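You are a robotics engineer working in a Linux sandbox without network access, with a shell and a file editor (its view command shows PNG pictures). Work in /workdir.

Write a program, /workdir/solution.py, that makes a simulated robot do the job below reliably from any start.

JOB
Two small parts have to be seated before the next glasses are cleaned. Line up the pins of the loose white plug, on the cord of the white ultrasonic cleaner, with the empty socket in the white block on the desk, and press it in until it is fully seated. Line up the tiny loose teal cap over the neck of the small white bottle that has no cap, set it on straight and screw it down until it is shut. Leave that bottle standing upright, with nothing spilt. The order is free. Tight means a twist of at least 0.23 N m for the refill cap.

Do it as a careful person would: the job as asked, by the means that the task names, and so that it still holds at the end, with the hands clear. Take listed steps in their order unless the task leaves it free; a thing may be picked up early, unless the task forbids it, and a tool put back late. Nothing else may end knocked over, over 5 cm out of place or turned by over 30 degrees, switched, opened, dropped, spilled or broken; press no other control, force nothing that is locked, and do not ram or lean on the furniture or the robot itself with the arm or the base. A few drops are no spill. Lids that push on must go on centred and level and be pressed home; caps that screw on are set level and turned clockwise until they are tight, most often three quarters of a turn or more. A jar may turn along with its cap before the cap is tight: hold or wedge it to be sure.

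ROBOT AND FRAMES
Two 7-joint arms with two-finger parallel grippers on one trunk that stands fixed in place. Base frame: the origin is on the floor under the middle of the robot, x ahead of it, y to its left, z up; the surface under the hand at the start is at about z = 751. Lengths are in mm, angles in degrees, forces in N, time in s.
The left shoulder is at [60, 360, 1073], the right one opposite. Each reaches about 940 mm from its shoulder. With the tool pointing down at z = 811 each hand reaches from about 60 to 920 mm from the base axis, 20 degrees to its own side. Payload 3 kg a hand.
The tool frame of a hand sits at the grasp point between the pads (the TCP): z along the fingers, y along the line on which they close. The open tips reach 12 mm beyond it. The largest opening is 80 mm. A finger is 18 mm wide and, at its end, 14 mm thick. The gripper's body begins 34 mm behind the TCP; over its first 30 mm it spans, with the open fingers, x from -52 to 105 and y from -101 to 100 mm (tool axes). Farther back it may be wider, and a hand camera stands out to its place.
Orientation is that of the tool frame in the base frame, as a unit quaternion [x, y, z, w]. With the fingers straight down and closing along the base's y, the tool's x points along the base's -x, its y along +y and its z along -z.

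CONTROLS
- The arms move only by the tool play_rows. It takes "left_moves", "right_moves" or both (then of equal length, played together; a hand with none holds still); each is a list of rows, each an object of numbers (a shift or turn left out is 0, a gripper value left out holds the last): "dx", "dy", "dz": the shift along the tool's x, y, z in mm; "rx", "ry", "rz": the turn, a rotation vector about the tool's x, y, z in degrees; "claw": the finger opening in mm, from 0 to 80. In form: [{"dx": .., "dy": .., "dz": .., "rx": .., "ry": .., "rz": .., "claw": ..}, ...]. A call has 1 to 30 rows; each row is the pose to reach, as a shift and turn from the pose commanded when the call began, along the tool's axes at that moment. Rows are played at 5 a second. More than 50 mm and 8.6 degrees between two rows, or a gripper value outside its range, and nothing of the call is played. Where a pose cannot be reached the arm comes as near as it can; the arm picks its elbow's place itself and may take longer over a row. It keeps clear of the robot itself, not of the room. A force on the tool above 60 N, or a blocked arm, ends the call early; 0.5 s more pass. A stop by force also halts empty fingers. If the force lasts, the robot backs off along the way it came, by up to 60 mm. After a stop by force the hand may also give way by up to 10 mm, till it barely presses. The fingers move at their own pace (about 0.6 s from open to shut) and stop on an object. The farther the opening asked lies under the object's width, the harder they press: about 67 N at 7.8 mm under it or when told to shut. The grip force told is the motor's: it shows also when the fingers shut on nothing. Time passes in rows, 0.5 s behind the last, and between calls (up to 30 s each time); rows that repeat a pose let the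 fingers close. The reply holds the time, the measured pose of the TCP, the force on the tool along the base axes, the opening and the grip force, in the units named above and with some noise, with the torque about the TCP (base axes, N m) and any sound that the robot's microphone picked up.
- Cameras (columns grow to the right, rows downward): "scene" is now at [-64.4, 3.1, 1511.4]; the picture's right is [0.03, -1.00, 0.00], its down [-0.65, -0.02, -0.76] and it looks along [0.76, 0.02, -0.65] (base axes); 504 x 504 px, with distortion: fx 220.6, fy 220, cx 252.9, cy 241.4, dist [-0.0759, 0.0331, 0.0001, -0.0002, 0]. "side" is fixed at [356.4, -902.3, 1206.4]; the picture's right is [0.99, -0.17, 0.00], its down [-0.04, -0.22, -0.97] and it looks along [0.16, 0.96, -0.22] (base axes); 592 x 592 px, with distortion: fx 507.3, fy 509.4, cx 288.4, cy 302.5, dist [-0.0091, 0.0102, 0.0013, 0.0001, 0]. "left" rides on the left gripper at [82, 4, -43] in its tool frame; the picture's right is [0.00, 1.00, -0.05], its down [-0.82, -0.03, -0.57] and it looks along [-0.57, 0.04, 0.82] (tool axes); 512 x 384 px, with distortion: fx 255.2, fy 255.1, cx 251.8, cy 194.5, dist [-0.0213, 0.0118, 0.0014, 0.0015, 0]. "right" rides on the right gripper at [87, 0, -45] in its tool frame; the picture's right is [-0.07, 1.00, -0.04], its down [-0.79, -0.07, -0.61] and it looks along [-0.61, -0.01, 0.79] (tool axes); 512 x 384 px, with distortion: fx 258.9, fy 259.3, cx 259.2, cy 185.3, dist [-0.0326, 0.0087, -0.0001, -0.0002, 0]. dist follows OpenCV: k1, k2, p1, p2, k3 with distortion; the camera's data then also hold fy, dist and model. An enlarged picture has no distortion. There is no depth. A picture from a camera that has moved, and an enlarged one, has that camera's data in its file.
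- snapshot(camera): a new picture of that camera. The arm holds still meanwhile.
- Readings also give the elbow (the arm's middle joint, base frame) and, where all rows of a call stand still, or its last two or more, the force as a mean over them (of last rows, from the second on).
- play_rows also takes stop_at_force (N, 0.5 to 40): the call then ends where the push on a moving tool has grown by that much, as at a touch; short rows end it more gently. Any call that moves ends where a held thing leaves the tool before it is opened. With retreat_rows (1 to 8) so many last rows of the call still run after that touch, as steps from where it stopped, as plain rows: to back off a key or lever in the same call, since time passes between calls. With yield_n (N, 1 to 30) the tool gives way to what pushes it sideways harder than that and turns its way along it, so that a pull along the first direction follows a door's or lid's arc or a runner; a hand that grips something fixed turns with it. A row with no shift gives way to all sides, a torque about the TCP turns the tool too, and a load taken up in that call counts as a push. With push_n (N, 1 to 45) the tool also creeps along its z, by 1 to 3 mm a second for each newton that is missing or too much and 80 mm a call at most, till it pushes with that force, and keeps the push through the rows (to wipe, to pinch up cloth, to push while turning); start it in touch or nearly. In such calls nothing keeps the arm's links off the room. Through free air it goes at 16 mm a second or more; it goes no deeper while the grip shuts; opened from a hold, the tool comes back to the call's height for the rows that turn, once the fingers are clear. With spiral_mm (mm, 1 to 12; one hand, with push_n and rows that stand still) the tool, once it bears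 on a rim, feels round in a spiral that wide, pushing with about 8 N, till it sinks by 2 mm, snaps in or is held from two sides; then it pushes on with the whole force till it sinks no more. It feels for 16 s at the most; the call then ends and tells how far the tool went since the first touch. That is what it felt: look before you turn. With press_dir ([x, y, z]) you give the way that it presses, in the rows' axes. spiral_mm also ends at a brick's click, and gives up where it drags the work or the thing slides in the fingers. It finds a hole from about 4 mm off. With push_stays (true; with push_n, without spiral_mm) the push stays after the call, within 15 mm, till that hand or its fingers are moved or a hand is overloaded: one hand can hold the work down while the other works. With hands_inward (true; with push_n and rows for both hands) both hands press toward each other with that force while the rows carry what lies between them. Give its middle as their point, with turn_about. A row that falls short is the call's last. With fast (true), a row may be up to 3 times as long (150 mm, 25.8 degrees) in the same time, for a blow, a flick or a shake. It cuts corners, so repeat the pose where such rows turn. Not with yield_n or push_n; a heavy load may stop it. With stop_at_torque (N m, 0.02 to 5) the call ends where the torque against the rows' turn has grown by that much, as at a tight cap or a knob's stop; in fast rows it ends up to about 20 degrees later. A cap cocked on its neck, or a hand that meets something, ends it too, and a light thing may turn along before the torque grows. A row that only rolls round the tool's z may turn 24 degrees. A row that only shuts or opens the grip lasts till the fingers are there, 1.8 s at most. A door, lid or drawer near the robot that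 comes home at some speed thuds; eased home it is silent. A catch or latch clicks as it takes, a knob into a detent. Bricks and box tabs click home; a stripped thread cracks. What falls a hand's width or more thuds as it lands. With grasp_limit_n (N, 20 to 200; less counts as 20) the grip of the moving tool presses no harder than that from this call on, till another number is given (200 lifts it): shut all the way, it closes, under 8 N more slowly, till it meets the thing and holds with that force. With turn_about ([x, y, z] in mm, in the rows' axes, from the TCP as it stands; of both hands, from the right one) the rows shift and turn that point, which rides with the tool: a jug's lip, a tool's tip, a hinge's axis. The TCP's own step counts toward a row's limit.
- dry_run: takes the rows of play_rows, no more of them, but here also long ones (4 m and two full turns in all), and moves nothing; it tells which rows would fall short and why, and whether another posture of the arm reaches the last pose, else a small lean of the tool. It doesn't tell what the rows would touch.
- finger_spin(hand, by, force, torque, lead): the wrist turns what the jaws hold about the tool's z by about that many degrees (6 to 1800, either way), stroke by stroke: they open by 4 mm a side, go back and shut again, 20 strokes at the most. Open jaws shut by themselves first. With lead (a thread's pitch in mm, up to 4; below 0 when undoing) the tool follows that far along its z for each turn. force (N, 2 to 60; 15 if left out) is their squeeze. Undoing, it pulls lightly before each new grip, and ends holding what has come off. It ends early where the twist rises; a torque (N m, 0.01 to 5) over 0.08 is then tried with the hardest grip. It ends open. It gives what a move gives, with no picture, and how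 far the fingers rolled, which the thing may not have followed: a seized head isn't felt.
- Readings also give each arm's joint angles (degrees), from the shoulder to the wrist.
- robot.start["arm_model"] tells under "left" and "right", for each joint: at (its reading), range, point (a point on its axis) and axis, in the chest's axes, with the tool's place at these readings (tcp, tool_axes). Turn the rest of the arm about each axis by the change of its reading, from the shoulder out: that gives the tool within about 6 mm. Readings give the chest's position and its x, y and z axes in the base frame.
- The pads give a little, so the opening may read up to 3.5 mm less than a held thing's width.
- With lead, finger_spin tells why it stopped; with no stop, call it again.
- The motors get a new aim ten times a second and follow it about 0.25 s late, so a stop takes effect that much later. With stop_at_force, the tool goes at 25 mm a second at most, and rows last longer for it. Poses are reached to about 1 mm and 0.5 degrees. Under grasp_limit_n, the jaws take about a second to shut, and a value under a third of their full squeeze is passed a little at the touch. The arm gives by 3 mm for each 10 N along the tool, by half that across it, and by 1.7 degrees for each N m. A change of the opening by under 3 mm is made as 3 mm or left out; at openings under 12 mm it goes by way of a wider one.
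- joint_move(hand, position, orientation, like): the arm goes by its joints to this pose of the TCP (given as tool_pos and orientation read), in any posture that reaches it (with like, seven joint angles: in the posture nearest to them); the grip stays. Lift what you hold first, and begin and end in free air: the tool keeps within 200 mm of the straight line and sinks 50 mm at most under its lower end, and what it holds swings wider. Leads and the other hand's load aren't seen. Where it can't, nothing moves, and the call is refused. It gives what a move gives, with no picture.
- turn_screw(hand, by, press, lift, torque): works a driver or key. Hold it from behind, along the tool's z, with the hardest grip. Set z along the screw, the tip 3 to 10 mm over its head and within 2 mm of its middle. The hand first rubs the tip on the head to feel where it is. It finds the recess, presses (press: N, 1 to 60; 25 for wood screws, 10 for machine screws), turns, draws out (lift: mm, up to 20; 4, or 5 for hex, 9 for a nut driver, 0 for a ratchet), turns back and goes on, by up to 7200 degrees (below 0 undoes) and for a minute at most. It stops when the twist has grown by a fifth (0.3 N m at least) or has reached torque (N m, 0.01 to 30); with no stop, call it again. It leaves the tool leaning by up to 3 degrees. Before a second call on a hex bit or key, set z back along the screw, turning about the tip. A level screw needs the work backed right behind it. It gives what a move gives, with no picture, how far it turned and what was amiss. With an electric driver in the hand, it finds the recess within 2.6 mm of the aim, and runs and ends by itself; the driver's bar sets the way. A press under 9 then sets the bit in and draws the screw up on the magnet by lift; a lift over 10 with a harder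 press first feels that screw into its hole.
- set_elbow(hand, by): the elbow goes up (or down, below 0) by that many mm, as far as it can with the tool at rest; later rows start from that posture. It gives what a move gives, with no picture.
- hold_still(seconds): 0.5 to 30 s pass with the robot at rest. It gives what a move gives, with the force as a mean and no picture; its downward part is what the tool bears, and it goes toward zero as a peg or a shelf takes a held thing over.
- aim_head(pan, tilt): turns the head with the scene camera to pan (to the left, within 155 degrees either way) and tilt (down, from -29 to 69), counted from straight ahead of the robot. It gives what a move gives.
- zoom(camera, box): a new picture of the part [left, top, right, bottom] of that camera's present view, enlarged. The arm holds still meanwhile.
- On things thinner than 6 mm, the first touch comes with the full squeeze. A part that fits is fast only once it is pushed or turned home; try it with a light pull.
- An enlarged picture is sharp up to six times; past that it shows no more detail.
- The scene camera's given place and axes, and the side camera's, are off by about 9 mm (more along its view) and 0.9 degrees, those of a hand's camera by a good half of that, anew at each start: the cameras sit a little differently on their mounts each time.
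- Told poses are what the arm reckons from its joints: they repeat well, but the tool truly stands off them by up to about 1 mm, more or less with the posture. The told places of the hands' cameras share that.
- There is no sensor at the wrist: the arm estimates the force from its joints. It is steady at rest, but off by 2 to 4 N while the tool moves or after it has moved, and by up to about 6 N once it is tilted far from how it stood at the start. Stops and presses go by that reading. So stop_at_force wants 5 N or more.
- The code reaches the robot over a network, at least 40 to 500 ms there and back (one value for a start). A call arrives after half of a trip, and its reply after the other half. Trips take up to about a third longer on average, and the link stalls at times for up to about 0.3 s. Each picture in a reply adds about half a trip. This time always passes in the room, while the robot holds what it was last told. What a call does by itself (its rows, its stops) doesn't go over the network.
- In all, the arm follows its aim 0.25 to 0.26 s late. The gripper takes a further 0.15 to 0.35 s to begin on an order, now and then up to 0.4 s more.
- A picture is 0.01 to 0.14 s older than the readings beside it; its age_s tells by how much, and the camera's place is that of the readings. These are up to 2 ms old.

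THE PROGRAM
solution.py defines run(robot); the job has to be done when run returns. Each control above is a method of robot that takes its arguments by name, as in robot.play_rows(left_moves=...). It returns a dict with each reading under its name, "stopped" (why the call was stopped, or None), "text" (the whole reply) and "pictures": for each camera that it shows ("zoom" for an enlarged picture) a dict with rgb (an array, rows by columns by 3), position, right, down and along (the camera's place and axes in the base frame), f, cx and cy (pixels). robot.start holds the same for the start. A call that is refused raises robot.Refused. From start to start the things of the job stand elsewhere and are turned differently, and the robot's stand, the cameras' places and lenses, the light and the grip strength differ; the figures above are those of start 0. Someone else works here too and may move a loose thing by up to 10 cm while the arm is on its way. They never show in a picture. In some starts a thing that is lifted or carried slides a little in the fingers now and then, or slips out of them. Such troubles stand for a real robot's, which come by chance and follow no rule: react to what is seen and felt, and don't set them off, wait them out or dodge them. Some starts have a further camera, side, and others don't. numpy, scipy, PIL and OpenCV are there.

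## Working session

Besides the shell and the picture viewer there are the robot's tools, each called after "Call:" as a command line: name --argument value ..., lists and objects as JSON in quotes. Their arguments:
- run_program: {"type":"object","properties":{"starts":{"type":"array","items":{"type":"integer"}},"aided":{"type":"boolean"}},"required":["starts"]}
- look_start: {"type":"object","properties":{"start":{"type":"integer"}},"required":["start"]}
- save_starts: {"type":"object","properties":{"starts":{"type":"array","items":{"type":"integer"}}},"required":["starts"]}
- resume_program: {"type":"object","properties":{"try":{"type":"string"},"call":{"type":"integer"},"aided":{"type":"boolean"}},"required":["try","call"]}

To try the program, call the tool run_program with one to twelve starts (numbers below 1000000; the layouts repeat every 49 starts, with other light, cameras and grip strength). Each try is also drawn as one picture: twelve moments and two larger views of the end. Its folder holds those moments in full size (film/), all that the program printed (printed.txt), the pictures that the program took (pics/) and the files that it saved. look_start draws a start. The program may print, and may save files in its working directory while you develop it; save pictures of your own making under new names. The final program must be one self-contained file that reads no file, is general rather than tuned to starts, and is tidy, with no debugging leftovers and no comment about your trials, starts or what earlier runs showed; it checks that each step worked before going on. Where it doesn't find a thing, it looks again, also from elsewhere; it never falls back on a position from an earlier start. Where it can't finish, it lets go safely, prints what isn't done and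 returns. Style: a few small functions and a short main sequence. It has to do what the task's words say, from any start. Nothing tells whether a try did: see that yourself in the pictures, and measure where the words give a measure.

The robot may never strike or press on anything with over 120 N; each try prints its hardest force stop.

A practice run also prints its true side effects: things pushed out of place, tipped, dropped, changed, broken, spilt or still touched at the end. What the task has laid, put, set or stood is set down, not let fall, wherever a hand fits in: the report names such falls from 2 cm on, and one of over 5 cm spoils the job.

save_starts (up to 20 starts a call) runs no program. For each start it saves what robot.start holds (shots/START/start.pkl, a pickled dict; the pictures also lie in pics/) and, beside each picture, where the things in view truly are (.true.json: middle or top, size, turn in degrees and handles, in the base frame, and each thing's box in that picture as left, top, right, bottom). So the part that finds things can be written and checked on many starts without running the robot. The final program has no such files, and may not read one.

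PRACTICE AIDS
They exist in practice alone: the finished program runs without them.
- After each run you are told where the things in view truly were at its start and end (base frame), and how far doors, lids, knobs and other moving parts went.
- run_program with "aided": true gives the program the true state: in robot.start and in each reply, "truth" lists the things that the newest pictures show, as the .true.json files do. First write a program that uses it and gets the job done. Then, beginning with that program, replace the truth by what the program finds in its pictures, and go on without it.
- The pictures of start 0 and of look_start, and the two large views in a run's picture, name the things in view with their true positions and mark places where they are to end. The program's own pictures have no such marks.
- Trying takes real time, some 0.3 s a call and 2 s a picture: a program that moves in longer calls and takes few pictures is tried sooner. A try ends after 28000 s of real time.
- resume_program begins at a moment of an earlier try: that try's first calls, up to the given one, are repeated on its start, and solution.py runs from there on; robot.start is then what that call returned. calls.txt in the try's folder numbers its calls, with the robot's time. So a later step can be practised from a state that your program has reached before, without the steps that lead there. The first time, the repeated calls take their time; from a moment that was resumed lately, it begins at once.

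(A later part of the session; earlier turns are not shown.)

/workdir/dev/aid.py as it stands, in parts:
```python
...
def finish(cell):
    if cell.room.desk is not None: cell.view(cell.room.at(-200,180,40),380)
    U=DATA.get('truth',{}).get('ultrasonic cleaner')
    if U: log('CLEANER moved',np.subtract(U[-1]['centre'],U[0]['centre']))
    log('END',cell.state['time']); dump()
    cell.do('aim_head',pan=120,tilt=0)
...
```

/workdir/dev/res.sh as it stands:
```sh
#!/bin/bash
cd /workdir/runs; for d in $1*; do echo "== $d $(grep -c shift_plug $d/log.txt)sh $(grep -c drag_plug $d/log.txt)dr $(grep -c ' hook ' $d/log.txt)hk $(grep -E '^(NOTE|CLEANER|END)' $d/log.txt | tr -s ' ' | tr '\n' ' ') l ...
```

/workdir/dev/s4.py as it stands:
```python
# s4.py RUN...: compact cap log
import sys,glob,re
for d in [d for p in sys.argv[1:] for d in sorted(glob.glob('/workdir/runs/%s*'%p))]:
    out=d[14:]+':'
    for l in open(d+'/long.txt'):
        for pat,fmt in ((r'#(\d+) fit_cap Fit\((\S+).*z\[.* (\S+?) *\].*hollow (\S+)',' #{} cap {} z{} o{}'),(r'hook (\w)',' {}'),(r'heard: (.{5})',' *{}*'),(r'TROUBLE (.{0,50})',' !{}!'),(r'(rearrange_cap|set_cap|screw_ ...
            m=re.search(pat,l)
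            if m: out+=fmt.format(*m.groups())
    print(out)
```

```bash
cd /workdir; cp -r src src_bak_090; dev/res.sh 090 | grep == | sed 's/CLEANER moved/CL/; s/NOTE //' ; python dev/s4.py 090_start519 090_start511 090_start514 090_start525 | cut -c1-700; grep -E "^  (press|after)|heard" runs/090_start521/log.txt | tail -7 | cut -c1-170
```

```text
== 090_start509 0sh 0dr 2hk CAP [ 0. 0. 48.] PLUG [-13. 0. 0.] CL [0. 0. 0.] END 524.8  leant: thud:0
== 090_start511 1sh 0dr 2hk CAP [ 0. 0. 47.] PLUG [-14. 1. 0.] CL [0. 0. 0.] END 724.0  leant: thud:1
== 090_start514 1sh 0dr 1hk CAP [ 0. 0. 47.] PLUG [-13. 1. 0.] CL [2. 1. 0.] END 1212.4  leant: thud:0
== 090_start516 0sh 0dr 1hk CAP [ 0. 0. 47.] PLUG [-13. 0. 0.] CL [0. 0. 0.] END 570.7  leant: thud:0
== 090_start519 0sh 0dr 1hk CAP [ 0. 0. 47.] PLUG [-13. 1. 0.] CL [0. 0. 0.] END 1136.8  leant: thud:0
== 090_start520 0sh 0dr 1hk CAP [ 0. 0. 47.] PLUG [-14. 1. 0.] CL [0. 0. 0.] END 699.0  leant: thud:0
== 090_start521 0sh 0dr 2hk CAP [ 0. 0. 47.] PLUG [-15. -1. 0.] CL [0. 0. 0.] END 571.1  leant: thud:0
== 090_start524 0sh 1dr 1hk CAP [ 0. 0. 47.] PLUG [-13. -1. 0.] CL [ -5. -10. 0.] END 634.4  leant: thud:0
== 090_start525 0sh 0dr 1hk CAP [ 0. 0. 47.] PLUG [-14. 0. 0.] CL [0. 0. 0.] END 856.8  leant: thud:1
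== 090_start528 0sh 0dr 2hk CAP [ 0. 0. 47.] PLUG [-13. 1. 0.] CL [0. 0. 0.] END 497.5  leant: thud:0
== 090_start530 0sh 0dr 2hk CAP [ 0. 0. 47.] PLUG [-14. 1. 0.] CL [0. 0. 0.] END 534.5  leant: thud:0
== 090_start531 0sh 0dr 1hk CAP [ 0. 0. 48.] PLUG [-14. -1. 0.] CL [0. 0. 0.] END 496.0  leant: thud:0
090_start519: *snap'* #189 cap 0.99 z1. o1.00 T set_cap P(2.48r 3.95) -0.04 -0.26 -0.04 0.04 -0.02 -0.24 -0.03 0.00 0.11 0.05 -0.01 0.06 0.05 0.18 0.14 0.21 0.11 !shut_bottle the cap did not become tight ! P(2.60r 4.10) m0.77bottler m0.72bottler 0.15 0.07 0.10 0.11 0.21 0.24 0.11 0.10 0.13 0.10 0.15 0.14 0.16 0.14 0.24 0.11 0.14 0.14 0.15 0.16 0.12 0.14 0.10 0.05 !shut_bottle the cap did not become tight ! P(2.51r 4.68) m0.78bottler m0.78bottler m0.69capl -0.10 0.19 0.18 0.05 0.18 0.31 0.34 screw_cap CAP [ 0.  0. 47.] PLUG [-13.   1.   0.] t1136.8
090_start511: *snap'* #255 cap 1.00 z1. o1.00 *thud'* !shut_bottle what the hand carried slipped out or g! #301 cap 0.99 z1. o1.00 F m0.46bottlel T set_cap P(1.96r 3.88) 0.01 -0.02 0.03 -0.05 0.10 0.04 0.03 -0.06 0.18 0.42 0.61 screw_cap CAP [ 0.  0. 47.] PLUG [-14.   1.   0.] t724.0
090_start514: !plug_in the plug has slid in the fingers ! *snap'* #348 cap 1.00 z1. o1.00 rearrange_cap #386 cap 0.99 z1. o1.00 !shut_bottle what the hand carried slipped out or g! #428 cap 1.00 z0.01 o0.64 rearrange_cap #465 cap 1.00 z1. o1.00 !shut_bottle what the hand carried slipped out or g! #511 cap 0.99 z-1. o0.41 rearrange_cap #547 cap 0.84 z-0.14 o0.43 rearrange_cap #584 cap 1.00 z1. o1.00 T set_cap P(3.13r 4.10) 0.05 -0.03 0.03 -0.13 0.01 -0.02 -0.09 0.03 -0.26 0.31 0.46 0.46 screw_cap CAP [ 0.  0. 47.] PLUG [-13.   1.   0.] t1212.4
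090_start525: !plug_in the plug has turned in the fingers ! *snap'* #317 cap 1.00 z1. o1.00 *thud'* !shut_bottle what the hand carried slipped out or g! #358 cap 0.99 z-1. o0.41 rearrange_cap #394 cap 0.99 z-0.01 o0.96 rearrange_cap #430 cap 0.99 z1. o1.00 T set_cap P(2.39r 2.48) 0.00 0.03 -0.20 -0.13 -0.13 -0.05 0.20 -0.02 0.05 0.39 0.47 0.55 screw_cap CAP [ 0.  0. 47.] PLUG [-14.   0.   0.] t856.8
  press 1.8 264.0 [864.1, -162.9, 835.0] F [-26.4, -0.1, 6.1] gap 0.0 ([898.0, -163.0, 835.0], -89.0, 89)
  press 1.7 264.9 [864.2, -162.9, 835.0] F [-28.7, -1.5, 6.2] gap 0.0 ([898.0, -163.0, 835.0], -89.0, 89)
  press 1.7 265.9 [864.2, -162.9, 835.0] F [-31.7, -2.0, 7.1] gap 0.0 ([898.0, -163.0, 835.0], -89.0, 89)
  press -0.3 266.9 [866.2, -162.7, 834.9] F [-30.9, -1.2, 7.3] gap 0.0 ([900.0, -163.0, 835.0], -90.0, 89)
   #164 play_ r 267.9 [867.3, -162.7, 834.7] F [-32.5, -0.6, 8.4] Tz 0.04 -0.2 gap 0.0 34.5 [  43.   68.  -37.   75. -147.   34.   10.]  ['heard: snap']
  press -1.4 267.9 [867.3, -162.7, 834.7] F [-32.5, -0.6, 8.4] gap 0.0 ([901.0, -163.0, 835.0], -89.0, 89)
  after 270.1 [817.7, -165.8, 837.1] F [-0.9, 1.3, 3.6] gap 0.0 ([901.0, -163.0, 835.0], -89.0, 89) ([916.0, -162.0, 835.0], -88.0, 90)
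```

```bash
cd /workdir && ls && wc -l src/*.py && cat src/a_head.py src/b_arm.py src/c_move.py
```

```text
dev
good_059.py
pics
runs
shots
solution.py
src
src_bak_045
src_bak_052
src_bak_056
src_bak_058
src_bak_062
src_bak_070
src_bak_075
src_bak_077
src_bak_081
src_bak_085
src_bak_088
src_bak_089
src_bak_090
start0
   96 src/a_head.py
   65 src/b_arm.py
  301 src/c_move.py
   82 src/d_view.py
   96 src/e_fit.py
  192 src/f_find.py
  185 src/g_cap.py
  228 src/h_plug.py
  236 src/i_plugging.py
   23 src/j_main.py
 1504 total
"""Screw the cap on the refill bottle and plug in the ultrasonic cleaner.

Lengths are in mm and angles in degrees; a pose is a 4 x 4 matrix in the base frame.
"""
import contextlib
import itertools
from collections import namedtuple

import cv2
import numpy as np
from scipy import ndimage
from scipy.optimize import least_squares
from scipy.spatial.distance import cdist
from scipy.spatial.transform import Rotation
from scipy.stats import binom

UP = np.array([0.0, 0.0, 1.0])
TEAL, WHITE = (-1, 1, 0), (1, 1, -1)
PLUG_WIDTH, PLUG_CLAW, CORD_WIDTH, CORD_CLAW = 38, 52, 6.5, 32
PINS_WIDTH, PINS_CLAW = 23.6, 38
CORD_OUTLET, CORD_LENGTH = (-165, 292, 16), 380
SWING_SPOTS = (-180, 55, 0), (-195, 100, 0), (-240, 110, 0)
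OFFER_SPOTS = (-250, 110, 185), (-235, 145, 235)
OFFERS = (-195, 35, 0), (-210, 35, 30), (-180, 35, -30), (-190, 15, -90), (-30, 0, 90)
RNG = np.random.default_rng(0)
SEEDS = np.array([(-a, 20, a, 110, b, 40, c) for a in (-40, 0, 40) for b in (-90, 0, 90) for c in (-130, 40)], float)

Plan = namedtuple("Plan", "worth arm route postures")
Handing = namedtuple("Handing", "worth offer turn give hold")
Fit = namedtuple("Fit", "share place")


class Failed(Exception):
    """A step could not be done."""


TROUBLES = Failed, ValueError, cv2.error  # a picture that makes no sense counts as a failed step


# ---------------------------------------------------------------- geometry

def unit(v):
    return v / np.maximum(np.linalg.norm(v, axis=-1, keepdims=True), 1e-9)


def length(v):
    return np.linalg.norm(v, axis=-1)


def pose(place=(0, 0, 0), turn=(0, 0, 0)):
    """Pose (or a stack of poses) from a place and a rotation vector."""
    place, turn = np.broadcast_arrays(np.asarray(place, float), np.asarray(turn, float))
    T = np.tile(np.eye(4), place.shape[:-1] + (1, 1))
    T[..., :3, :3] = Rotation.from_rotvec(np.radians(turn)).as_matrix()
    T[..., :3, 3] = place
    return T


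def turn_of(T):
    return np.degrees(Rotation.from_matrix(T[..., :3, :3]).as_rotvec())


def inverse(T):
    return np.linalg.inv(T)


def apply(T, points):
    points = np.asarray(points, float)
    if points.ndim == 1:
        return T[..., :3, :3] @ points + T[..., :3, 3]
    return points @ np.swapaxes(T[..., :3, :3], -1, -2) + T[..., None, :3, 3]


def shifted(T, by):
    return pose(by) @ T


def tool_pose(place, heading, lean=0.0):
    """Fingers down with the camera towards heading, then the fingers swung that way by lean."""
    return pose(place, (0, 0, heading)) @ pose(turn=(0, -lean, 0)) @ pose(turn=(180, 0, 0))


def bearing(v):
    return np.degrees(np.arctan2(v[1], v[0]))


def heading_of(tool):
    return bearing(np.cross(UP, tool[:3, 1]))


def between(A, B, shares):
    """Poses on the straight way from A to B."""
    step = inverse(A) @ B
    return [A @ pose(step[..., :3, 3] * s, turn_of(step) * s) for s in shares]


# ---------------------------------------------------------------- arm model and planning

class Kinematics:
    """One arm as a chain of joints, wrapped in spheres. Works on stacks of postures."""

    def __init__(self, model, chest, camera):
        self.zero = np.array(model["at"])
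        self.low, self.high = np.array(model["range"]).T
        self.low[3] = 35  # keeps the elbow short of its full stretch
        self.points = np.array(model["point"]) + chest
        self.axes = unit(np.array(model["axis"]))
        self.cross = np.cross(np.eye(3), self.axes[:, None])
        self.tool = pose(np.array(model["tcp"]) + chest, turn_of(np.array(model["tool_axes"]).T))
        shoulder, elbow, wrist = self.points[[1, 3, 4]]
        mirror = -np.sign(shoulder[1])  # the left arm is the right one's mirror image
        back = self.axes[4] * np.sign(self.axes[4] @ (elbow - wrist))
        forearm = ((0, 0, 58), (0, 65, 62), (-20, 93, 34), (70, 88, 42), (130, 80, 42), (190, 40, 62), (250, 0, 65), (320, 0, 68))
        self.links = [(4, wrist + b * back + mirror * s * self.axes[5], r) for b, s, r in forearm] + [
            (2, elbow, 95), (2, (shoulder + elbow) / 2, 90),
            (0, shoulder, 125), (0, shoulder - 140 * UP, 90), (0, shoulder - 280 * UP, 105)]
        self.hand = np.array(
            [(0, y, -53, 21) for y in np.linspace(-82, 82, 9)] + [(0, y, -80, 30) for y in np.linspace(-75, 75, 7)]
            + [(-38, y, z, 18) for y in (-12, 12) for z in (-54, -72)]
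            + [(*apply(camera, (0, 0, -15)), 22), (60, 0, -78, 16)]
            + [(0, 88 * mirror, -105, 16), (0, 0, -128, 50), (0, -62 * mirror, -122, 32), (0, 0, -190, 56), (0, 0, -245, 56)])

    def chain(self, Q):
        """The motion of each link away from the model's posture."""
        a = np.radians(Q - self.zero)[..., None, None]
        R = np.eye(3) + np.sin(a) * self.cross + (1 - np.cos(a)) * (self.cross @ self.cross)
        T = np.tile(np.eye(4), Q.shape + (1, 1))
        T[..., :3, :3] = R
        T[..., :3, 3] = self.points - np.einsum("bjkl,jl->bjk", R, self.points)
        for j in range(1, 7):
            T[:, j] = T[:, j - 1] @ T[:, j]
        return T

    def solve(self, Q, goals, steps=40):
        """Postures near Q that reach the goals, and which of them do."""
        for _ in range(steps):
            T = self.chain(Q)
            tool = T[:, 6] @ self.tool
            miss = np.c_[(goals[..., :3, 3] - tool[:, :3, 3]) / 300,
                         np.radians(turn_of(goals[..., :3, :3] @ tool[:, :3, :3].swapaxes(1, 2)))]
            axes = np.einsum("bjkl,jl->bjk", T[..., :3, :3], self.axes)
            points = np.einsum("bjkl,jl->bjk", T[..., :3, :3], self.points) + T[..., :3, 3]
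            J = np.concatenate([np.cross(axes, tool[:, None, :3, 3] - points) / 300, axes], 2)
            step = np.degrees(J @ np.linalg.solve(J.swapaxes(1, 2) @ J + 1e-3 * np.eye(6), miss[..., None]))[..., 0]
            Q = np.clip(Q + step / np.maximum(1, length(step) / 40)[:, None], self.low + 2, self.high - 2)
        return Q, length(miss) < 2e-3

    def hand_spheres(self, claw):
        """Centres and radii in the tool frame. The fingertips are left out, as they go among the things."""
        hand = np.array([(0, claw / 2 + 14, -22, 13), (0, -claw / 2 - 14, -22, 13), *self.hand])
        return hand[:, :3], hand[:, 3]

    def spheres(self, Q, claw):
        T, (hand, radii) = self.chain(Q), self.hand_spheres(claw)
        centres = [apply(T[:, 6] @ self.tool, hand)] + [apply(T[:, j], [c]) for j, c, _ in self.links]
        return np.concatenate(centres, 1), np.r_[radii, [r for _, _, r in self.links]]

    def slack(self, Q):
        return np.minimum(Q - self.low, self.high - Q).min(-1)


class Room:
    """Boxes that the arms keep clear of, in the desk frame.

    That frame lies on the desk under the socket's holes, with x into the socket and y to the left.
    """

    def __init__(self):
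        self.desk = None
        self.boxes = {
            "shelf": [(-80, 95, 250), (235, 1000, 320)], "shelf end": [(-80, 68, 234), (235, 95, 320)],
            "shelf leg": [(50, 68, 0), (200, 105, 250)], "block": [(0, -54, 0), (70, 54, 128)],
            "cleaner": [(-252, 290, 0), (-122, 500, 100)], "glasses": [(-52, 229, 0), (-22, 365, 44)],
            "temples": [(-40, 240, 0), (115, 380, 42)],
            "lamp": [(-80, -240, 285), (240, -60, 460)], "monitor": [(70, 400, 320), (170, 1030, 680)],
            "jug": [(-530, 615, 0), (-245, 940, 150)], "left things": [(-300, 545, 0), (235, 1200, 130)],
            "back": [(130, -400, 0), (400, 1200, 250)], "wall": [(240, -900, 0), (400, 1500, 1500)],
            "side wall": [(-1500, -900, 0), (400, -720, 1500)]}

    def at(self, *point):
        return apply(self.desk, point)

    def at_block(self, points):
        x, y, _ = apply(inverse(self.desk), points).T
        return (x > -5) & (y < 85)

    def note_bottle(self, foot):
        """The bottle is kept as its axis; clearance() adds its radius."""
        x, y, _ = apply(inverse(self.desk), foot)
        self.boxes["bottle"] = [(x, y, 0), (x, y, 90)]

    def clearance(self, centres, radii, skip):
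        """For each set of spheres, the least gap to the boxes and the least height over the desk."""
        local = apply(inverse(self.desk), centres).astype(np.float32).T.copy()
        gaps = np.inf
        for name, box in self.boxes.items():
            if name not in skip:
                gap = np.sqrt(sum((v - v.clip(low, high)) ** 2 for v, low, high in zip(local, *np.float32(box))))
                gaps = np.minimum(gaps, gap - 23 * (name == "bottle"))
        return (gaps.T - radii).min(1), (local[2].T - radii).min(1)

    def hides(self, target, eye):
        line = np.linspace(target + unit(eye - target), eye, 100)[None]
        return self.clearance(line, 0, skip=("glasses", "temples", "jug"))[0][0] <= 0


class Arm:
    """One arm: its readings, its moves and the choice of its postures."""

    def __init__(self, cell, side):
        self.cell, self.side, self.width = cell, side, np.inf
        self.mount = inverse(self.tool) @ cell.lenses[side].pose
        self.kin = Kinematics(cell.state["arm_model"][side], cell.state["chest position"], self.mount)
        self.rest = tool_pose((400, 480 if side == "left" else -480, 1200), 180)

    def read(self, name):
        return np.array(self.cell.state[f"{self.side}_{name}"], float)

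    @property
    def tool(self):
        return pose(self.read("tool_pos"), Rotation.from_quat(self.read("orientation")).as_rotvec(degrees=True))

    @property
    def other(self):
        return self.cell.right if self.side == "left" else self.cell.left

    def play(self, steps, claw=None, **options):
        """Play steps given in the tool frame; tells why the call was stopped, if it was."""
        rows = [dict(zip(("dx", "dy", "dz", "rx", "ry", "rz"), map(float, (*T[:3, 3], *turn_of(T))))) for T in steps]
        if claw is not None:
            rows = [dict(row, claw=float(claw)) for row in rows]
        return self.cell.do("play_rows", **{f"{self.side}_moves": rows}, **options)["stopped"]

    def move(self, goal, pace=40, **options):
        """Go straight to the goal. The last row is short, so that the arm settles exactly."""
        step = inverse(self.tool) @ goal
        way, turn = length(step[:3, 3]), length(turn_of(step))
        count = int(max(way / pace, turn / 8)) + 1
        if count > 28:
            return self.move(between(self.tool, goal, [0.5])[0], pace, **options) or self.move(goal, pace, **options)
        last = 1 / max(way / 2.5, turn / 1.2, 1)
        shares = [*np.linspace(0, 1 - last, count + 1)[1:], 1] if last < 0.5 else [1]
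        return self.play(between(np.eye(4), step, shares), **options)

    def settle(self, goal):
        """Go to the goal and take out what error is left."""
        self.move(goal, 20)
        for _ in range(3):
            step = inverse(self.tool) @ goal
            if max(length(step[:3, 3]), length(turn_of(step))) < 0.3:
                break
            self.play([step @ pose((0, 0, -2.5))] * 2 + [step])

    def grip(self, claw, force=200):
        self.width = np.inf
        self.play([np.eye(4)], claw, grasp_limit_n=force)

    def apart(self, centres, radii, beside):
        """For each set of spheres, the least gap to the other arm in the posture beside, or else as it is now."""
        others, sizes = self.other.kin.spheres((self.other.read("joint angles") if beside is None else beside)[None], 60)
        sizes[-len(self.kin.links):] += 30  # an elbow drifts off its planned course
        return ((cdist(centres.reshape(-1, 3), others[0]) - sizes).min(1).reshape(-1, len(radii)) - radii).min(1)

    def clearance(self, Q, claw, skip=(), beside=None):
        """For each posture, the least gap to the room and the robot, and the least height over the desk."""
        centres, radii = self.kin.spheres(Q, claw)
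        gap, height = self.cell.room.clearance(centres[:, :-3], radii[:-3], skip)
        own = length(centres[:, :-8, None] - centres[:, None, -4:]) - radii[:-8, None] - radii[-4:]
        return np.minimum(gap, np.minimum(self.apart(centres, radii, beside), own.min((1, 2)))), height

    def hand_gaps(self, routes, claw, floor=0, skip=()):
        """For each route (a list of poses), the least gap that the hand alone has at its poses."""
        centres, radii = self.kin.hand_spheres(claw)
        gap, height = self.cell.room.clearance(apply(np.reshape(routes, (-1, 4, 4)), centres), radii, skip)
        return np.minimum(gap, height - floor).reshape(len(routes), -1).min(1)

    def choose(self, routes, claw, merit=0.0, margin=25, least=0, floor=0, skip=(), beside=(None,), seeds=SEEDS):
        """Of several routes the best that the arm can follow clear of everything, or None.

        beside tells the posture of the other arm, pose by pose.
        """
        if not routes:
            return None
        routes, now, gap = np.array(routes), self.read("joint angles"), self.hand_gaps(routes, claw, floor, skip)
        merit = RNG.normal(merit, self.cell.variety, len(routes))
        promise = np.where(gap > least, merit + 2 * np.minimum(gap / margin, 1), -np.inf)
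        order, best = np.argsort(-promise)[:min(900, (gap > least).sum())], None
        for batch in (order[k:k + 30] for k in range(0, len(order), 30)):
            if best and best.worth > promise[batch[0]] + 0.3:
                break
            index = np.repeat(batch, len(seeds) + 1)
            Q = np.tile([now, *seeds], (len(batch), 1))[:, None]
            ease = np.full(len(Q), np.inf)
            for step in range(4 * routes.shape[1] - 3):
                goals, = between(routes[index, step // 4], routes[index, (step + 3) // 4], [step % 4 / 4])
                postures, keep = self.kin.solve(Q[:, -1], goals, 5 if step else 20)
                gap_now, height = self.clearance(postures, claw, skip, beside[:(step + 7) // 4][-1])
                gap_now = np.minimum(gap_now, height - floor)
                ease = np.minimum(ease, 2 * np.minimum(gap_now / margin, 1) + np.minimum(self.kin.slack(postures) / 20, 1))
                keep &= gap_now > least
                Q, index, ease = np.concatenate([Q, postures[:, None]], 1)[keep], index[keep], ease[keep]
                if not len(Q):
                    break
            worth = ease + merit[index] - length(Q[:, 1, :5:2]) / 400 - length(Q[:, 1] - now) / 600
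            best = best_plan([best] + [Plan(w, self, routes[i], q[1::4]) for w, i, q in zip(worth, index, Q)])
        return best

    def rate(self, ways):
        """For chains of postures: their cost, the way covered along each, and how far it stays within safe gaps."""
        Q = ways.reshape(-1, 7)
        gap, height = np.reshape(self.clearance(Q, self.read("finger_gap")), (2, len(ways), -1))
        places = (self.kin.chain(Q)[:, 6] @ self.kin.tool)[:, :3, 3].reshape(len(ways), -1, 3)
        strides = length(np.gradient(places, axis=1)) + 2 * length(np.gradient(ways, axis=1))
        risk = 60 * np.maximum(0, 1 - gap / 90) ** 3 + 30 * np.maximum(0, 1 - height / 160) ** 2
        run, gap = strides.cumsum(1), np.minimum(gap, height)
        needed = np.minimum(gap[:, :1] + run / 12, gap[:, -1:] + (run[:, -1:] - run) / 12).clip(max=45) - 10
        return (strides * (1 + risk)).sum(1), run, (gap - needed).min(1)

    def way_to(self, goal):
        """Postures that lead to the goal in short stages, well clear of things and high over the desk."""
        curve = binom.pmf(range(5), 4, np.linspace(0, 1, 60)[:, None])
        for spread in (0, *range(35, 75, 5)):
            best = middle = np.linspace(self.read("joint angles"), goal, 5)
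            while spread > 4:
                knots = np.tile(best, (32, 1, 1))
                knots[1:, 1:4] = RNG.normal(middle[1:4], spread, (31, 3, 7)).clip(self.kin.low + 5, self.kin.high - 5)
                cost, _, safety = self.rate(curve @ knots)
                knots = knots[np.argsort(cost - 100 * np.minimum(safety, 0))]
                best, middle, spread = knots[0], knots[:6].mean(0), spread * 0.8
            cost, run, safety = (value[0] for value in self.rate(curve @ best[None]))
            if safety > 0 and (spread or cost < 1.3 * run[-1]):
                stops = np.linspace(0, run[-1], int(run[-1] / 220) + 2)[1:]
                return (curve @ best)[np.searchsorted(run, stops)]
        raise Failed("the arm has no clear way")

    def travel(self, goal):
        """Go to a posture by the joints."""
        for Q in self.way_to(goal):
            T = self.kin.chain(Q[None])[0, 6] @ self.kin.tool
            if self.cell.do("joint_move", hand=self.side, position=T[:3, 3].tolist(), like=Q.tolist(),
                            orientation=Rotation.from_matrix(T[:3, :3]).as_quat().tolist())["stopped"]:
                raise Failed("the arm met something on its way")

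    def park(self):
        if length((self.tool - self.rest)[:3, 3]) > 20:
            self.travel(sure(self.choose([[self.rest]], 80)).postures[0])

    def view(self, target, reach):
        """An enlarged picture of what lies within reach of the target."""
        return self.cell.zoom(self.side, self.tool @ self.mount, target, reach)

    def aim(self, target, side, slope, distance, rolls=range(-180, 180, 30)):
        """Point the camera at the target from about that side, slope and distance; tells whether it could."""
        for back, drop, swing in itertools.product((0, 50, 110, 190), (0, 12, -12), (0, 20, -20)):
            camera = pose(target, (side + swing + 90) * UP) @ pose(turn=(drop - slope - 90, 0, 0))
            camera = camera @ pose((0, 0, -distance - back))
            if not self.cell.room.hides(target, camera[:3, 3]):
                routes = [[camera @ pose(turn=roll * UP) @ inverse(self.mount)] for roll in rolls]
                plan = self.choose(routes, 80, margin=80, least=45, floor=65)
                if plan:
                    self.travel(plan.postures[0])
                    return True
        return False

    def approach(self, goal):
        """Go to the goal gently; on meeting something, go back."""
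        start = self.tool
        if self.move(goal, 5, stop_at_force=12):
            self.move(start, 15)
            raise Failed("the hand met something on its way")
        self.settle(goal)

    def holds(self, slack=5):
        return max(2, self.width - slack) < self.read("finger_gap") < self.width + slack

    def take(self, width, force=200):
        self.grip(0, force)
        if abs(self.read("finger_gap") - width) > 5:
            raise Failed("the fingers missed what they should take")
        self.width = width

    def carry(self, way):
        for goal in way:
            if self.move(goal, 15) or not self.holds():
                raise Failed("what the hand carried slipped out or got caught")

    def put_down(self, way):
        """Carry what is held along the way, the last leg of it only till it touches."""
        self.carry(way[:-1])
        self.move(way[-1], 5, stop_at_force=7)

    def press(self, direction, force, **options):
        self.play([np.eye(4)] * 12, push_n=force, press_dir=(direction @ self.tool[:3, :3]).tolist(), **options)

    def withdraw(self, claw, way):
        """Let go and draw back along the fingers, as far as there is room for it."""
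        self.grip(claw)
        ways = np.linspace(20, way, 5)
        routes = [[self.tool, self.tool @ pose(-back * UP)] for back in ways]
        plan = self.choose(routes, claw, ways / 50, margin=10, least=-30, floor=-30, skip=["bottle"], seeds=())
        self.move((plan.route if plan else routes[0])[1], 15)


def best_plan(plans):
    return max(filter(None, plans), key=lambda plan: plan.worth, default=None)


def sure(plan):
    if plan is None:
        raise Failed("no arm can get there")
    return plan


def begin(plans):
    """Bring an arm to the start of the best of the plans."""
    plan = sure(best_plan(plans))
    if not plan.arm.other.holds():
        plan.arm.other.park()
    plan.arm.travel(plan.postures[0])
    return plan


class Cell:
    """The robot with its newest readings, and the room."""

    def __init__(self, robot):
        self.robot, self.state, self.room, self.sounds = robot, dict(robot.start), Room(), ""
        self.variety = 0.0  # grows with each new try of a step, so that other plans get their turn
        self.lenses = {name: View(picture) for name, picture in robot.start["pictures"].items()}
        self.corrections = {name: np.eye(4) for name in self.lenses}
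        self.arms = self.left, self.right = Arm(self, "left"), Arm(self, "right")

    def do(self, control, **arguments):
        try:
            reply = getattr(self.robot, control)(**arguments)
        except self.robot.Refused as refusal:
            raise Failed(f"{control} was refused: {refusal}") from None
        self.state.update(reply)
        self.sounds += "".join(line for line in reply["text"].splitlines() if line.startswith("heard"))
        return reply

    def park(self):
        for arm in self.arms:
            arm.park()

    def turn_head(self, pan, tilt):
        self.do("aim_head", pan=pan, tilt=tilt)
        self.lenses["scene"] = View(self.do("snapshot", camera="scene")["pictures"]["scene"])

    def view(self, target, reach):
        """An enlarged picture from the head of what lies within reach of the target."""
        return self.zoom("scene", self.lenses["scene"].pose, target, reach)

    def zoom(self, camera, place, target, reach):
        lens = self.lenses[camera]
        x, y, depth = apply(inverse(place @ self.corrections[camera]), target)
        half = lens.size * min(0.5, reach * lens.focal / depth / lens.size[1])
        middle = np.clip(lens.middle + lens.focal * np.array([x, y]) / depth, half, lens.size - half)
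        box = [int(v) for v in (*(middle - half), *(middle + half))]
        return View(self.do("zoom", camera=camera, box=box)["pictures"]["zoom"], self.corrections[camera])
```

```bash
cd /workdir && cat src/g_cap.py src/j_main.py; cat dev/tidy.sh dev/mk.sh dev/res.sh dev/t9.py
```

```text
# ---------------------------------------------------------------- the cap

def hook(arm, held, mouth, heading, turn):
    """Catch the neck with one side of the cap's rim, level the cap and lower it; tells whether it sank on."""
    def at(out, depth, tilt):
        rim = pose(mouth, heading * UP) @ pose((10.3 + out, 0, -depth), (0, tilt, 0))
        return rim @ pose((-10.3, 0, 0), (turn - heading) * UP) @ inverse(held)

    def sunk():
        return mouth[2] - (arm.tool @ held)[2, 3]

    arm.settle(at(2.8, -6, 18))
    path = ((2.8, -2, 18), (2.8, 2, 18), (2.8, 2, 18), (0, 2, 18), (-1.5, 2, 18), (-2.2, 2.3, 12), (-2.8, 2.6, 6),
            (-3.3, 3, 0), (-3.3, 3, 0))
    before = arm.read("wrist_force")[2]
    arm.play([inverse(arm.tool) @ at(*step) for step in path])
    if arm.read("wrist_force")[2] - before < 6:
        arm.move(at(-2, 13, 0), 2, stop_at_force=7)
    if 1.3 < sunk() < 6:
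        arm.move(at(-2, 13, 0), 2, stop_at_force=10)
    return sunk() > 4


def seat_cap(arm, held, bottle, heading):
    """Set the held cap on the neck, each new try at a slightly different turn. A bottle that comes up with it is capped."""
    home = bottle
    arm.carry([tool_pose(bottle + 150 * UP, heading)])
    for turn in (0, 10, -10, 5, -5, 15, 2, 12, -8, 7, -3, -13):
        bottle = confirm(arm, BOTTLE, bottle, 25)
        cap = arm.tool @ held
        cap = fit(CAP, cap, [arm.view(cap[:3, 3], 30)], (0.1, 0.3, 3, 0, 0.5, 0), (6, 4, 3, 2, 1.5, 1)).place
        held = inverse(arm.tool) @ cap
        towards_home = heading if (bottle - home) @ arm.tool[:3, 0] > -6 else heading + 180
        if hook(arm, held, bottle + 104 * UP, towards_home, turn):
            return
        arm.carry([tool_pose(bottle + 150 * UP, heading)])
        if measure(arm, BOTTLE, bottle + 34 * UP, rise=0.3).share > 0.7:
            return arm.put_down([tool_pose(bottle + 105 * UP, heading)])
    raise Failed("the cap did not go on the neck")


def set_cap(plan, cap, bottle):
    """Pick the upright cap up and set it on the bottle."""
    _, arm, route, _ = begin([plan])
    heading = heading_of(route[0])
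    arm.grip(50)
    arm.approach(tool_pose(confirm(arm, CAP, cap, 25) + 60 * UP, heading))
    grasp = tool_pose(confirm(arm, CAP, cap, 25) + 16 * UP, heading)
    arm.approach(grasp)
    try:
        arm.take(24.4)
        arm.carry([shifted(grasp, 125 * UP)])
        seat_cap(arm, inverse(tool_pose(16 * UP, heading)), bottle, heading)
    except Failed:
        if arm.holds():
            arm.put_down([shifted(arm.tool, 25 * UP), shifted(grasp, 125 * UP), grasp])
        raise
    finally:
        arm.withdraw(50, 110)


def rearrange_cap(cell, cap, bottle):
    """Move the cap to an open spot and, unless it is upright, tip it about a quarter turn towards that."""
    middle, axis = apply(cap, 7.6 * UP), cap[:3, 2]
    middle[2] = max(apply(cap, CAP[0])[:, 2].min(), cell.room.desk[2, 3]) + 17.5
    headings = range(0, 360, 20) if abs(axis[2]) > 0.7 else [bearing(axis)]
    moves = [(h + a, lean, lean) for h in headings for a in (0, 180) for lean in (0, 30, 45)]
    if axis[2] < 0.7:
        moves += [move for h in headings for low in (-28, -23, -18) for move in ((h, low, 48), (h + 180, 48, low))]
    places = [cell.room.at(-400, y, 17.5) for y in range(-80, 300, 40)]
    place = min((p for p in places if length(p - bottle) > 190), key=lambda p: length(p - middle))
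    routes, merits = [], []
    for (heading, first, last), swing in itertools.product(moves, (0, 70, -70, 140, -140)):
        pick, put = tool_pose(middle, heading, first), tool_pose(place, heading + swing, last)
        routes.append([shifted(T, z * UP) for T, z in ((pick, 110), (pick, 0), (pick, 20), (put, 20), (put, 0))])
        merits.append(abs(last - first) / 10 - abs(swing) / 200)
    _, arm, route, _ = begin([arm.choose(routes, 50, merits, margin=12) for arm in cell.arms])
    arm.grip(50)
    try:
        arm.approach(route[1])
        arm.take(24.4)
        arm.put_down(route[2:])
    finally:
        arm.grip(50)
        arm.move(shifted(arm.tool, 110 * UP), 20)


def put_cap_on(cell, bottle):
    """Bring the cap to where it can be taken from above, if need be, and set it on the bottle."""
    for _ in range(6):
        cap = find_cap(cell)
        cell.park()
        foot = cap[:3, 3]
        stops = ((foot, 130, 0), (foot, 16, 0), (foot, 130, 0), (bottle, 150, 0), (bottle, 122, 18), (bottle, 122, -18))
        routes = [[tool_pose(p + z * UP, heading, lean) for p, z, lean in stops] for heading in range(0, 360, 20)]
        plan = cap[2, 2] > 0.9 and best_plan(arm.choose(routes, 50, margin=20, least=6) for arm in cell.arms)
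        if plan:
            return set_cap(plan, foot, bottle)
        rearrange_cap(cell, cap, bottle)
    raise Failed("the cap could not be turned upright")


def plan_screwing(cell, bottle):
    """Plans for one hand to hold the bottle from the side and the other to turn the cap from across it."""
    holds = []
    for arm, heading in itertools.product(cell.arms, range(0, 360, 15)):
        grips = [tool_pose(bottle + z * UP, heading, lean) @ pose((0, 0, -3)) for lean, z in ((84, 62), (78, 57), (70, 50))]
        plan = arm.choose([[g @ pose((50, 0, -80)), g @ pose((10, 0, -55)), g] for g in grips], 70, margin=15, skip=["bottle"])
        holds += [plan] if plan else []
    options = list(itertools.product((50, 62), (245, 225, 205, 185, 165), (60, 30)))
    pairs = []
    for hold in sorted(holds, key=lambda plan: -plan.worth):
        routes = []
        for lean, across, stroke in options:
            turn = [tool_pose(bottle + 108 * UP, heading_of(hold.route[0]) + across - a, lean) for a in (0, stroke)]
            routes.append([turn[0] @ pose((0, 0, -60)), *turn])
        beside = hold.postures[-1:]
        turn = hold.arm.other.choose(routes, 40, [o[2] / 50 for o in options], 20, skip=["bottle"], beside=beside)
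        pairs += [(hold, turn)] if turn else []
        if len(pairs) == 8:
            break
    if not pairs:
        raise Failed("there is no room for both hands at the bottle")
    return max(pairs, key=lambda pair: pair[0].worth + pair[1].worth)


def stroke(arm, turns, squeeze, enough):
    """Turn the cap by each of the turns till the twist is enough, and let go. Gives the twist that it bore."""
    def twist():
        return -arm.other.read("ft_torque")[2]

    arm.grip(0, squeeze)
    down, start = -arm.tool[2, :3], twist()
    for turn in turns:
        steps = [pose(turn=down * a) for a in np.linspace(0, turn, int(turn / 7) + 2)[1:]]
        arm.play(steps, **(dict(push_n=6, press_dir=down.tolist()) if turn > 5 else {}))
        if twist() - start > enough:
            break
    loaded = twist()
    arm.grip(40)
    return min(loaded - start, loaded - twist())


def screw_cap(cell, seen):
    """Hold the bottle and turn the cap down till it has borne the twist twice."""
    hold, turn = plan_screwing(cell, seen)
    holder, arm = hold.arm, turn.arm
    sweep = length(turn_of(inverse(turn.route[1]) @ turn.route[2]))
    with contextlib.ExitStack() as afterwards:
        holder.grip(70)
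        holder.travel(hold.postures[0])
        holder.move(shifted(hold.route[1], confirm(holder, BOTTLE, seen, 25) - seen), 15)
        afterwards.callback(holder.move, hold.route[0], 15)
        bottle = confirm(holder, BOTTLE, seen, 25)
        holder.approach(shifted(hold.route[2], bottle - seen))
        afterwards.callback(holder.withdraw, 70, 50)
        holder.take(43, 45)
        arm.grip(40)
        arm.travel(turn.postures[0])
        afterwards.callback(arm.park)
        grasp = shifted(turn.route[1], confirm(arm, CAP, bottle + 96 * UP, 9) - seen - 95 * UP)
        arm.approach(grasp)
        afterwards.callback(arm.withdraw, 40, 60)
        for _ in range(int(900 / sweep)):
            if stroke(arm, [sweep], 22, 1) > 0.1:
                arm.settle(grasp)
                if all(stroke(arm, [1] * 10, 45, 0.4) > 0.3 for _ in range(2)):
                    return
            grasp = shifted(grasp, -sweep / 180 * UP)
            arm.settle(grasp)
    raise Failed("the cap did not become tight")


def shut_bottle(cell):
    bottle, capped = find_bottle(cell)
    if not capped:
        put_cap_on(cell, bottle)
        bottle, capped = find_bottle(cell)
    if not capped:
        raise Failed("the cap is not on the bottle")
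    screw_cap(cell, bottle)
    if not find_bottle(cell)[1]:
        raise Failed("the cap came off again")


# ---------------------------------------------------------------- the job

def persist(step, cell, tries):
    """Try the step till it works; tells whether it did."""
    for count in range(tries):
        cell.variety = min(0.15 * count, 0.6)
        try:
            step(cell)
            return True
        except TROUBLES as trouble:
            print(f"{step.__name__}, try {count + 1}: {trouble}")
            log('TROUBLE', step.__name__, trouble, '' if isinstance(trouble, Failed) else traceback.format_exc()); dump()  # DEBUG
    return False


def run(robot):
    cell = Cell(robot)
    ready = persist(survey, cell, 3)
    if not (ready and persist(plug_in, cell, 12)):
        print("Not done: the plug is not seated in the socket.")
    if not (ready and persist(shut_bottle, cell, 10)):
        print("Not done: the cap is not screwed tight on the bottle.")
    persist(Cell.park, cell, 3)
#!/bin/bash
cd /workdir; cat src/[a-y]_*.py | grep -v '# DEBUG' > solution.py; python -m pyflakes solution.py 2>/dev/null; wc -l solution.py
#!/bin/bash
# mk.sh test-file [src parts...]
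cd /workdir; t=$1; cat src/[a-y]_*.py dev/aid.py $t > solution.py
#!/bin/bash
cd /workdir/runs; for d in $1*; do echo "== $d $(grep -c shift_plug $d/log.txt)sh $(grep -c drag_plug $d/log.txt)dr $(grep -c ' hook ' $d/log.txt)hk $(grep -E '^(NOTE|CLEANER|END)' $d/log.txt | tr -s ' ' | tr '\n' ' ') leant:$(grep -o 'leant on something, up to [0-9]*' $d/long.txt | awk '{print $NF}' | sort -n | tail -1) thud:$(grep -c thud $d/long.txt)"; grep -E "TROUBLE|Traceback|Error" $d/log.txt | cut -c1-150; done
_run=run
def run(robot):
    attempt(_run,robot); cell=CELL[0]
    if cell.room.desk is not None: cell.view(cell.room.at(-400,200,40),380)
    T=tr()
    if T: log('NOTE CAP',np.subtract(T['refill cap']['centre'],T['refill bottle']['centre']),'PLUG',np.subtract(T[PN[0]]['centre'],T['socket']['centre']))
    finish(cell)
```

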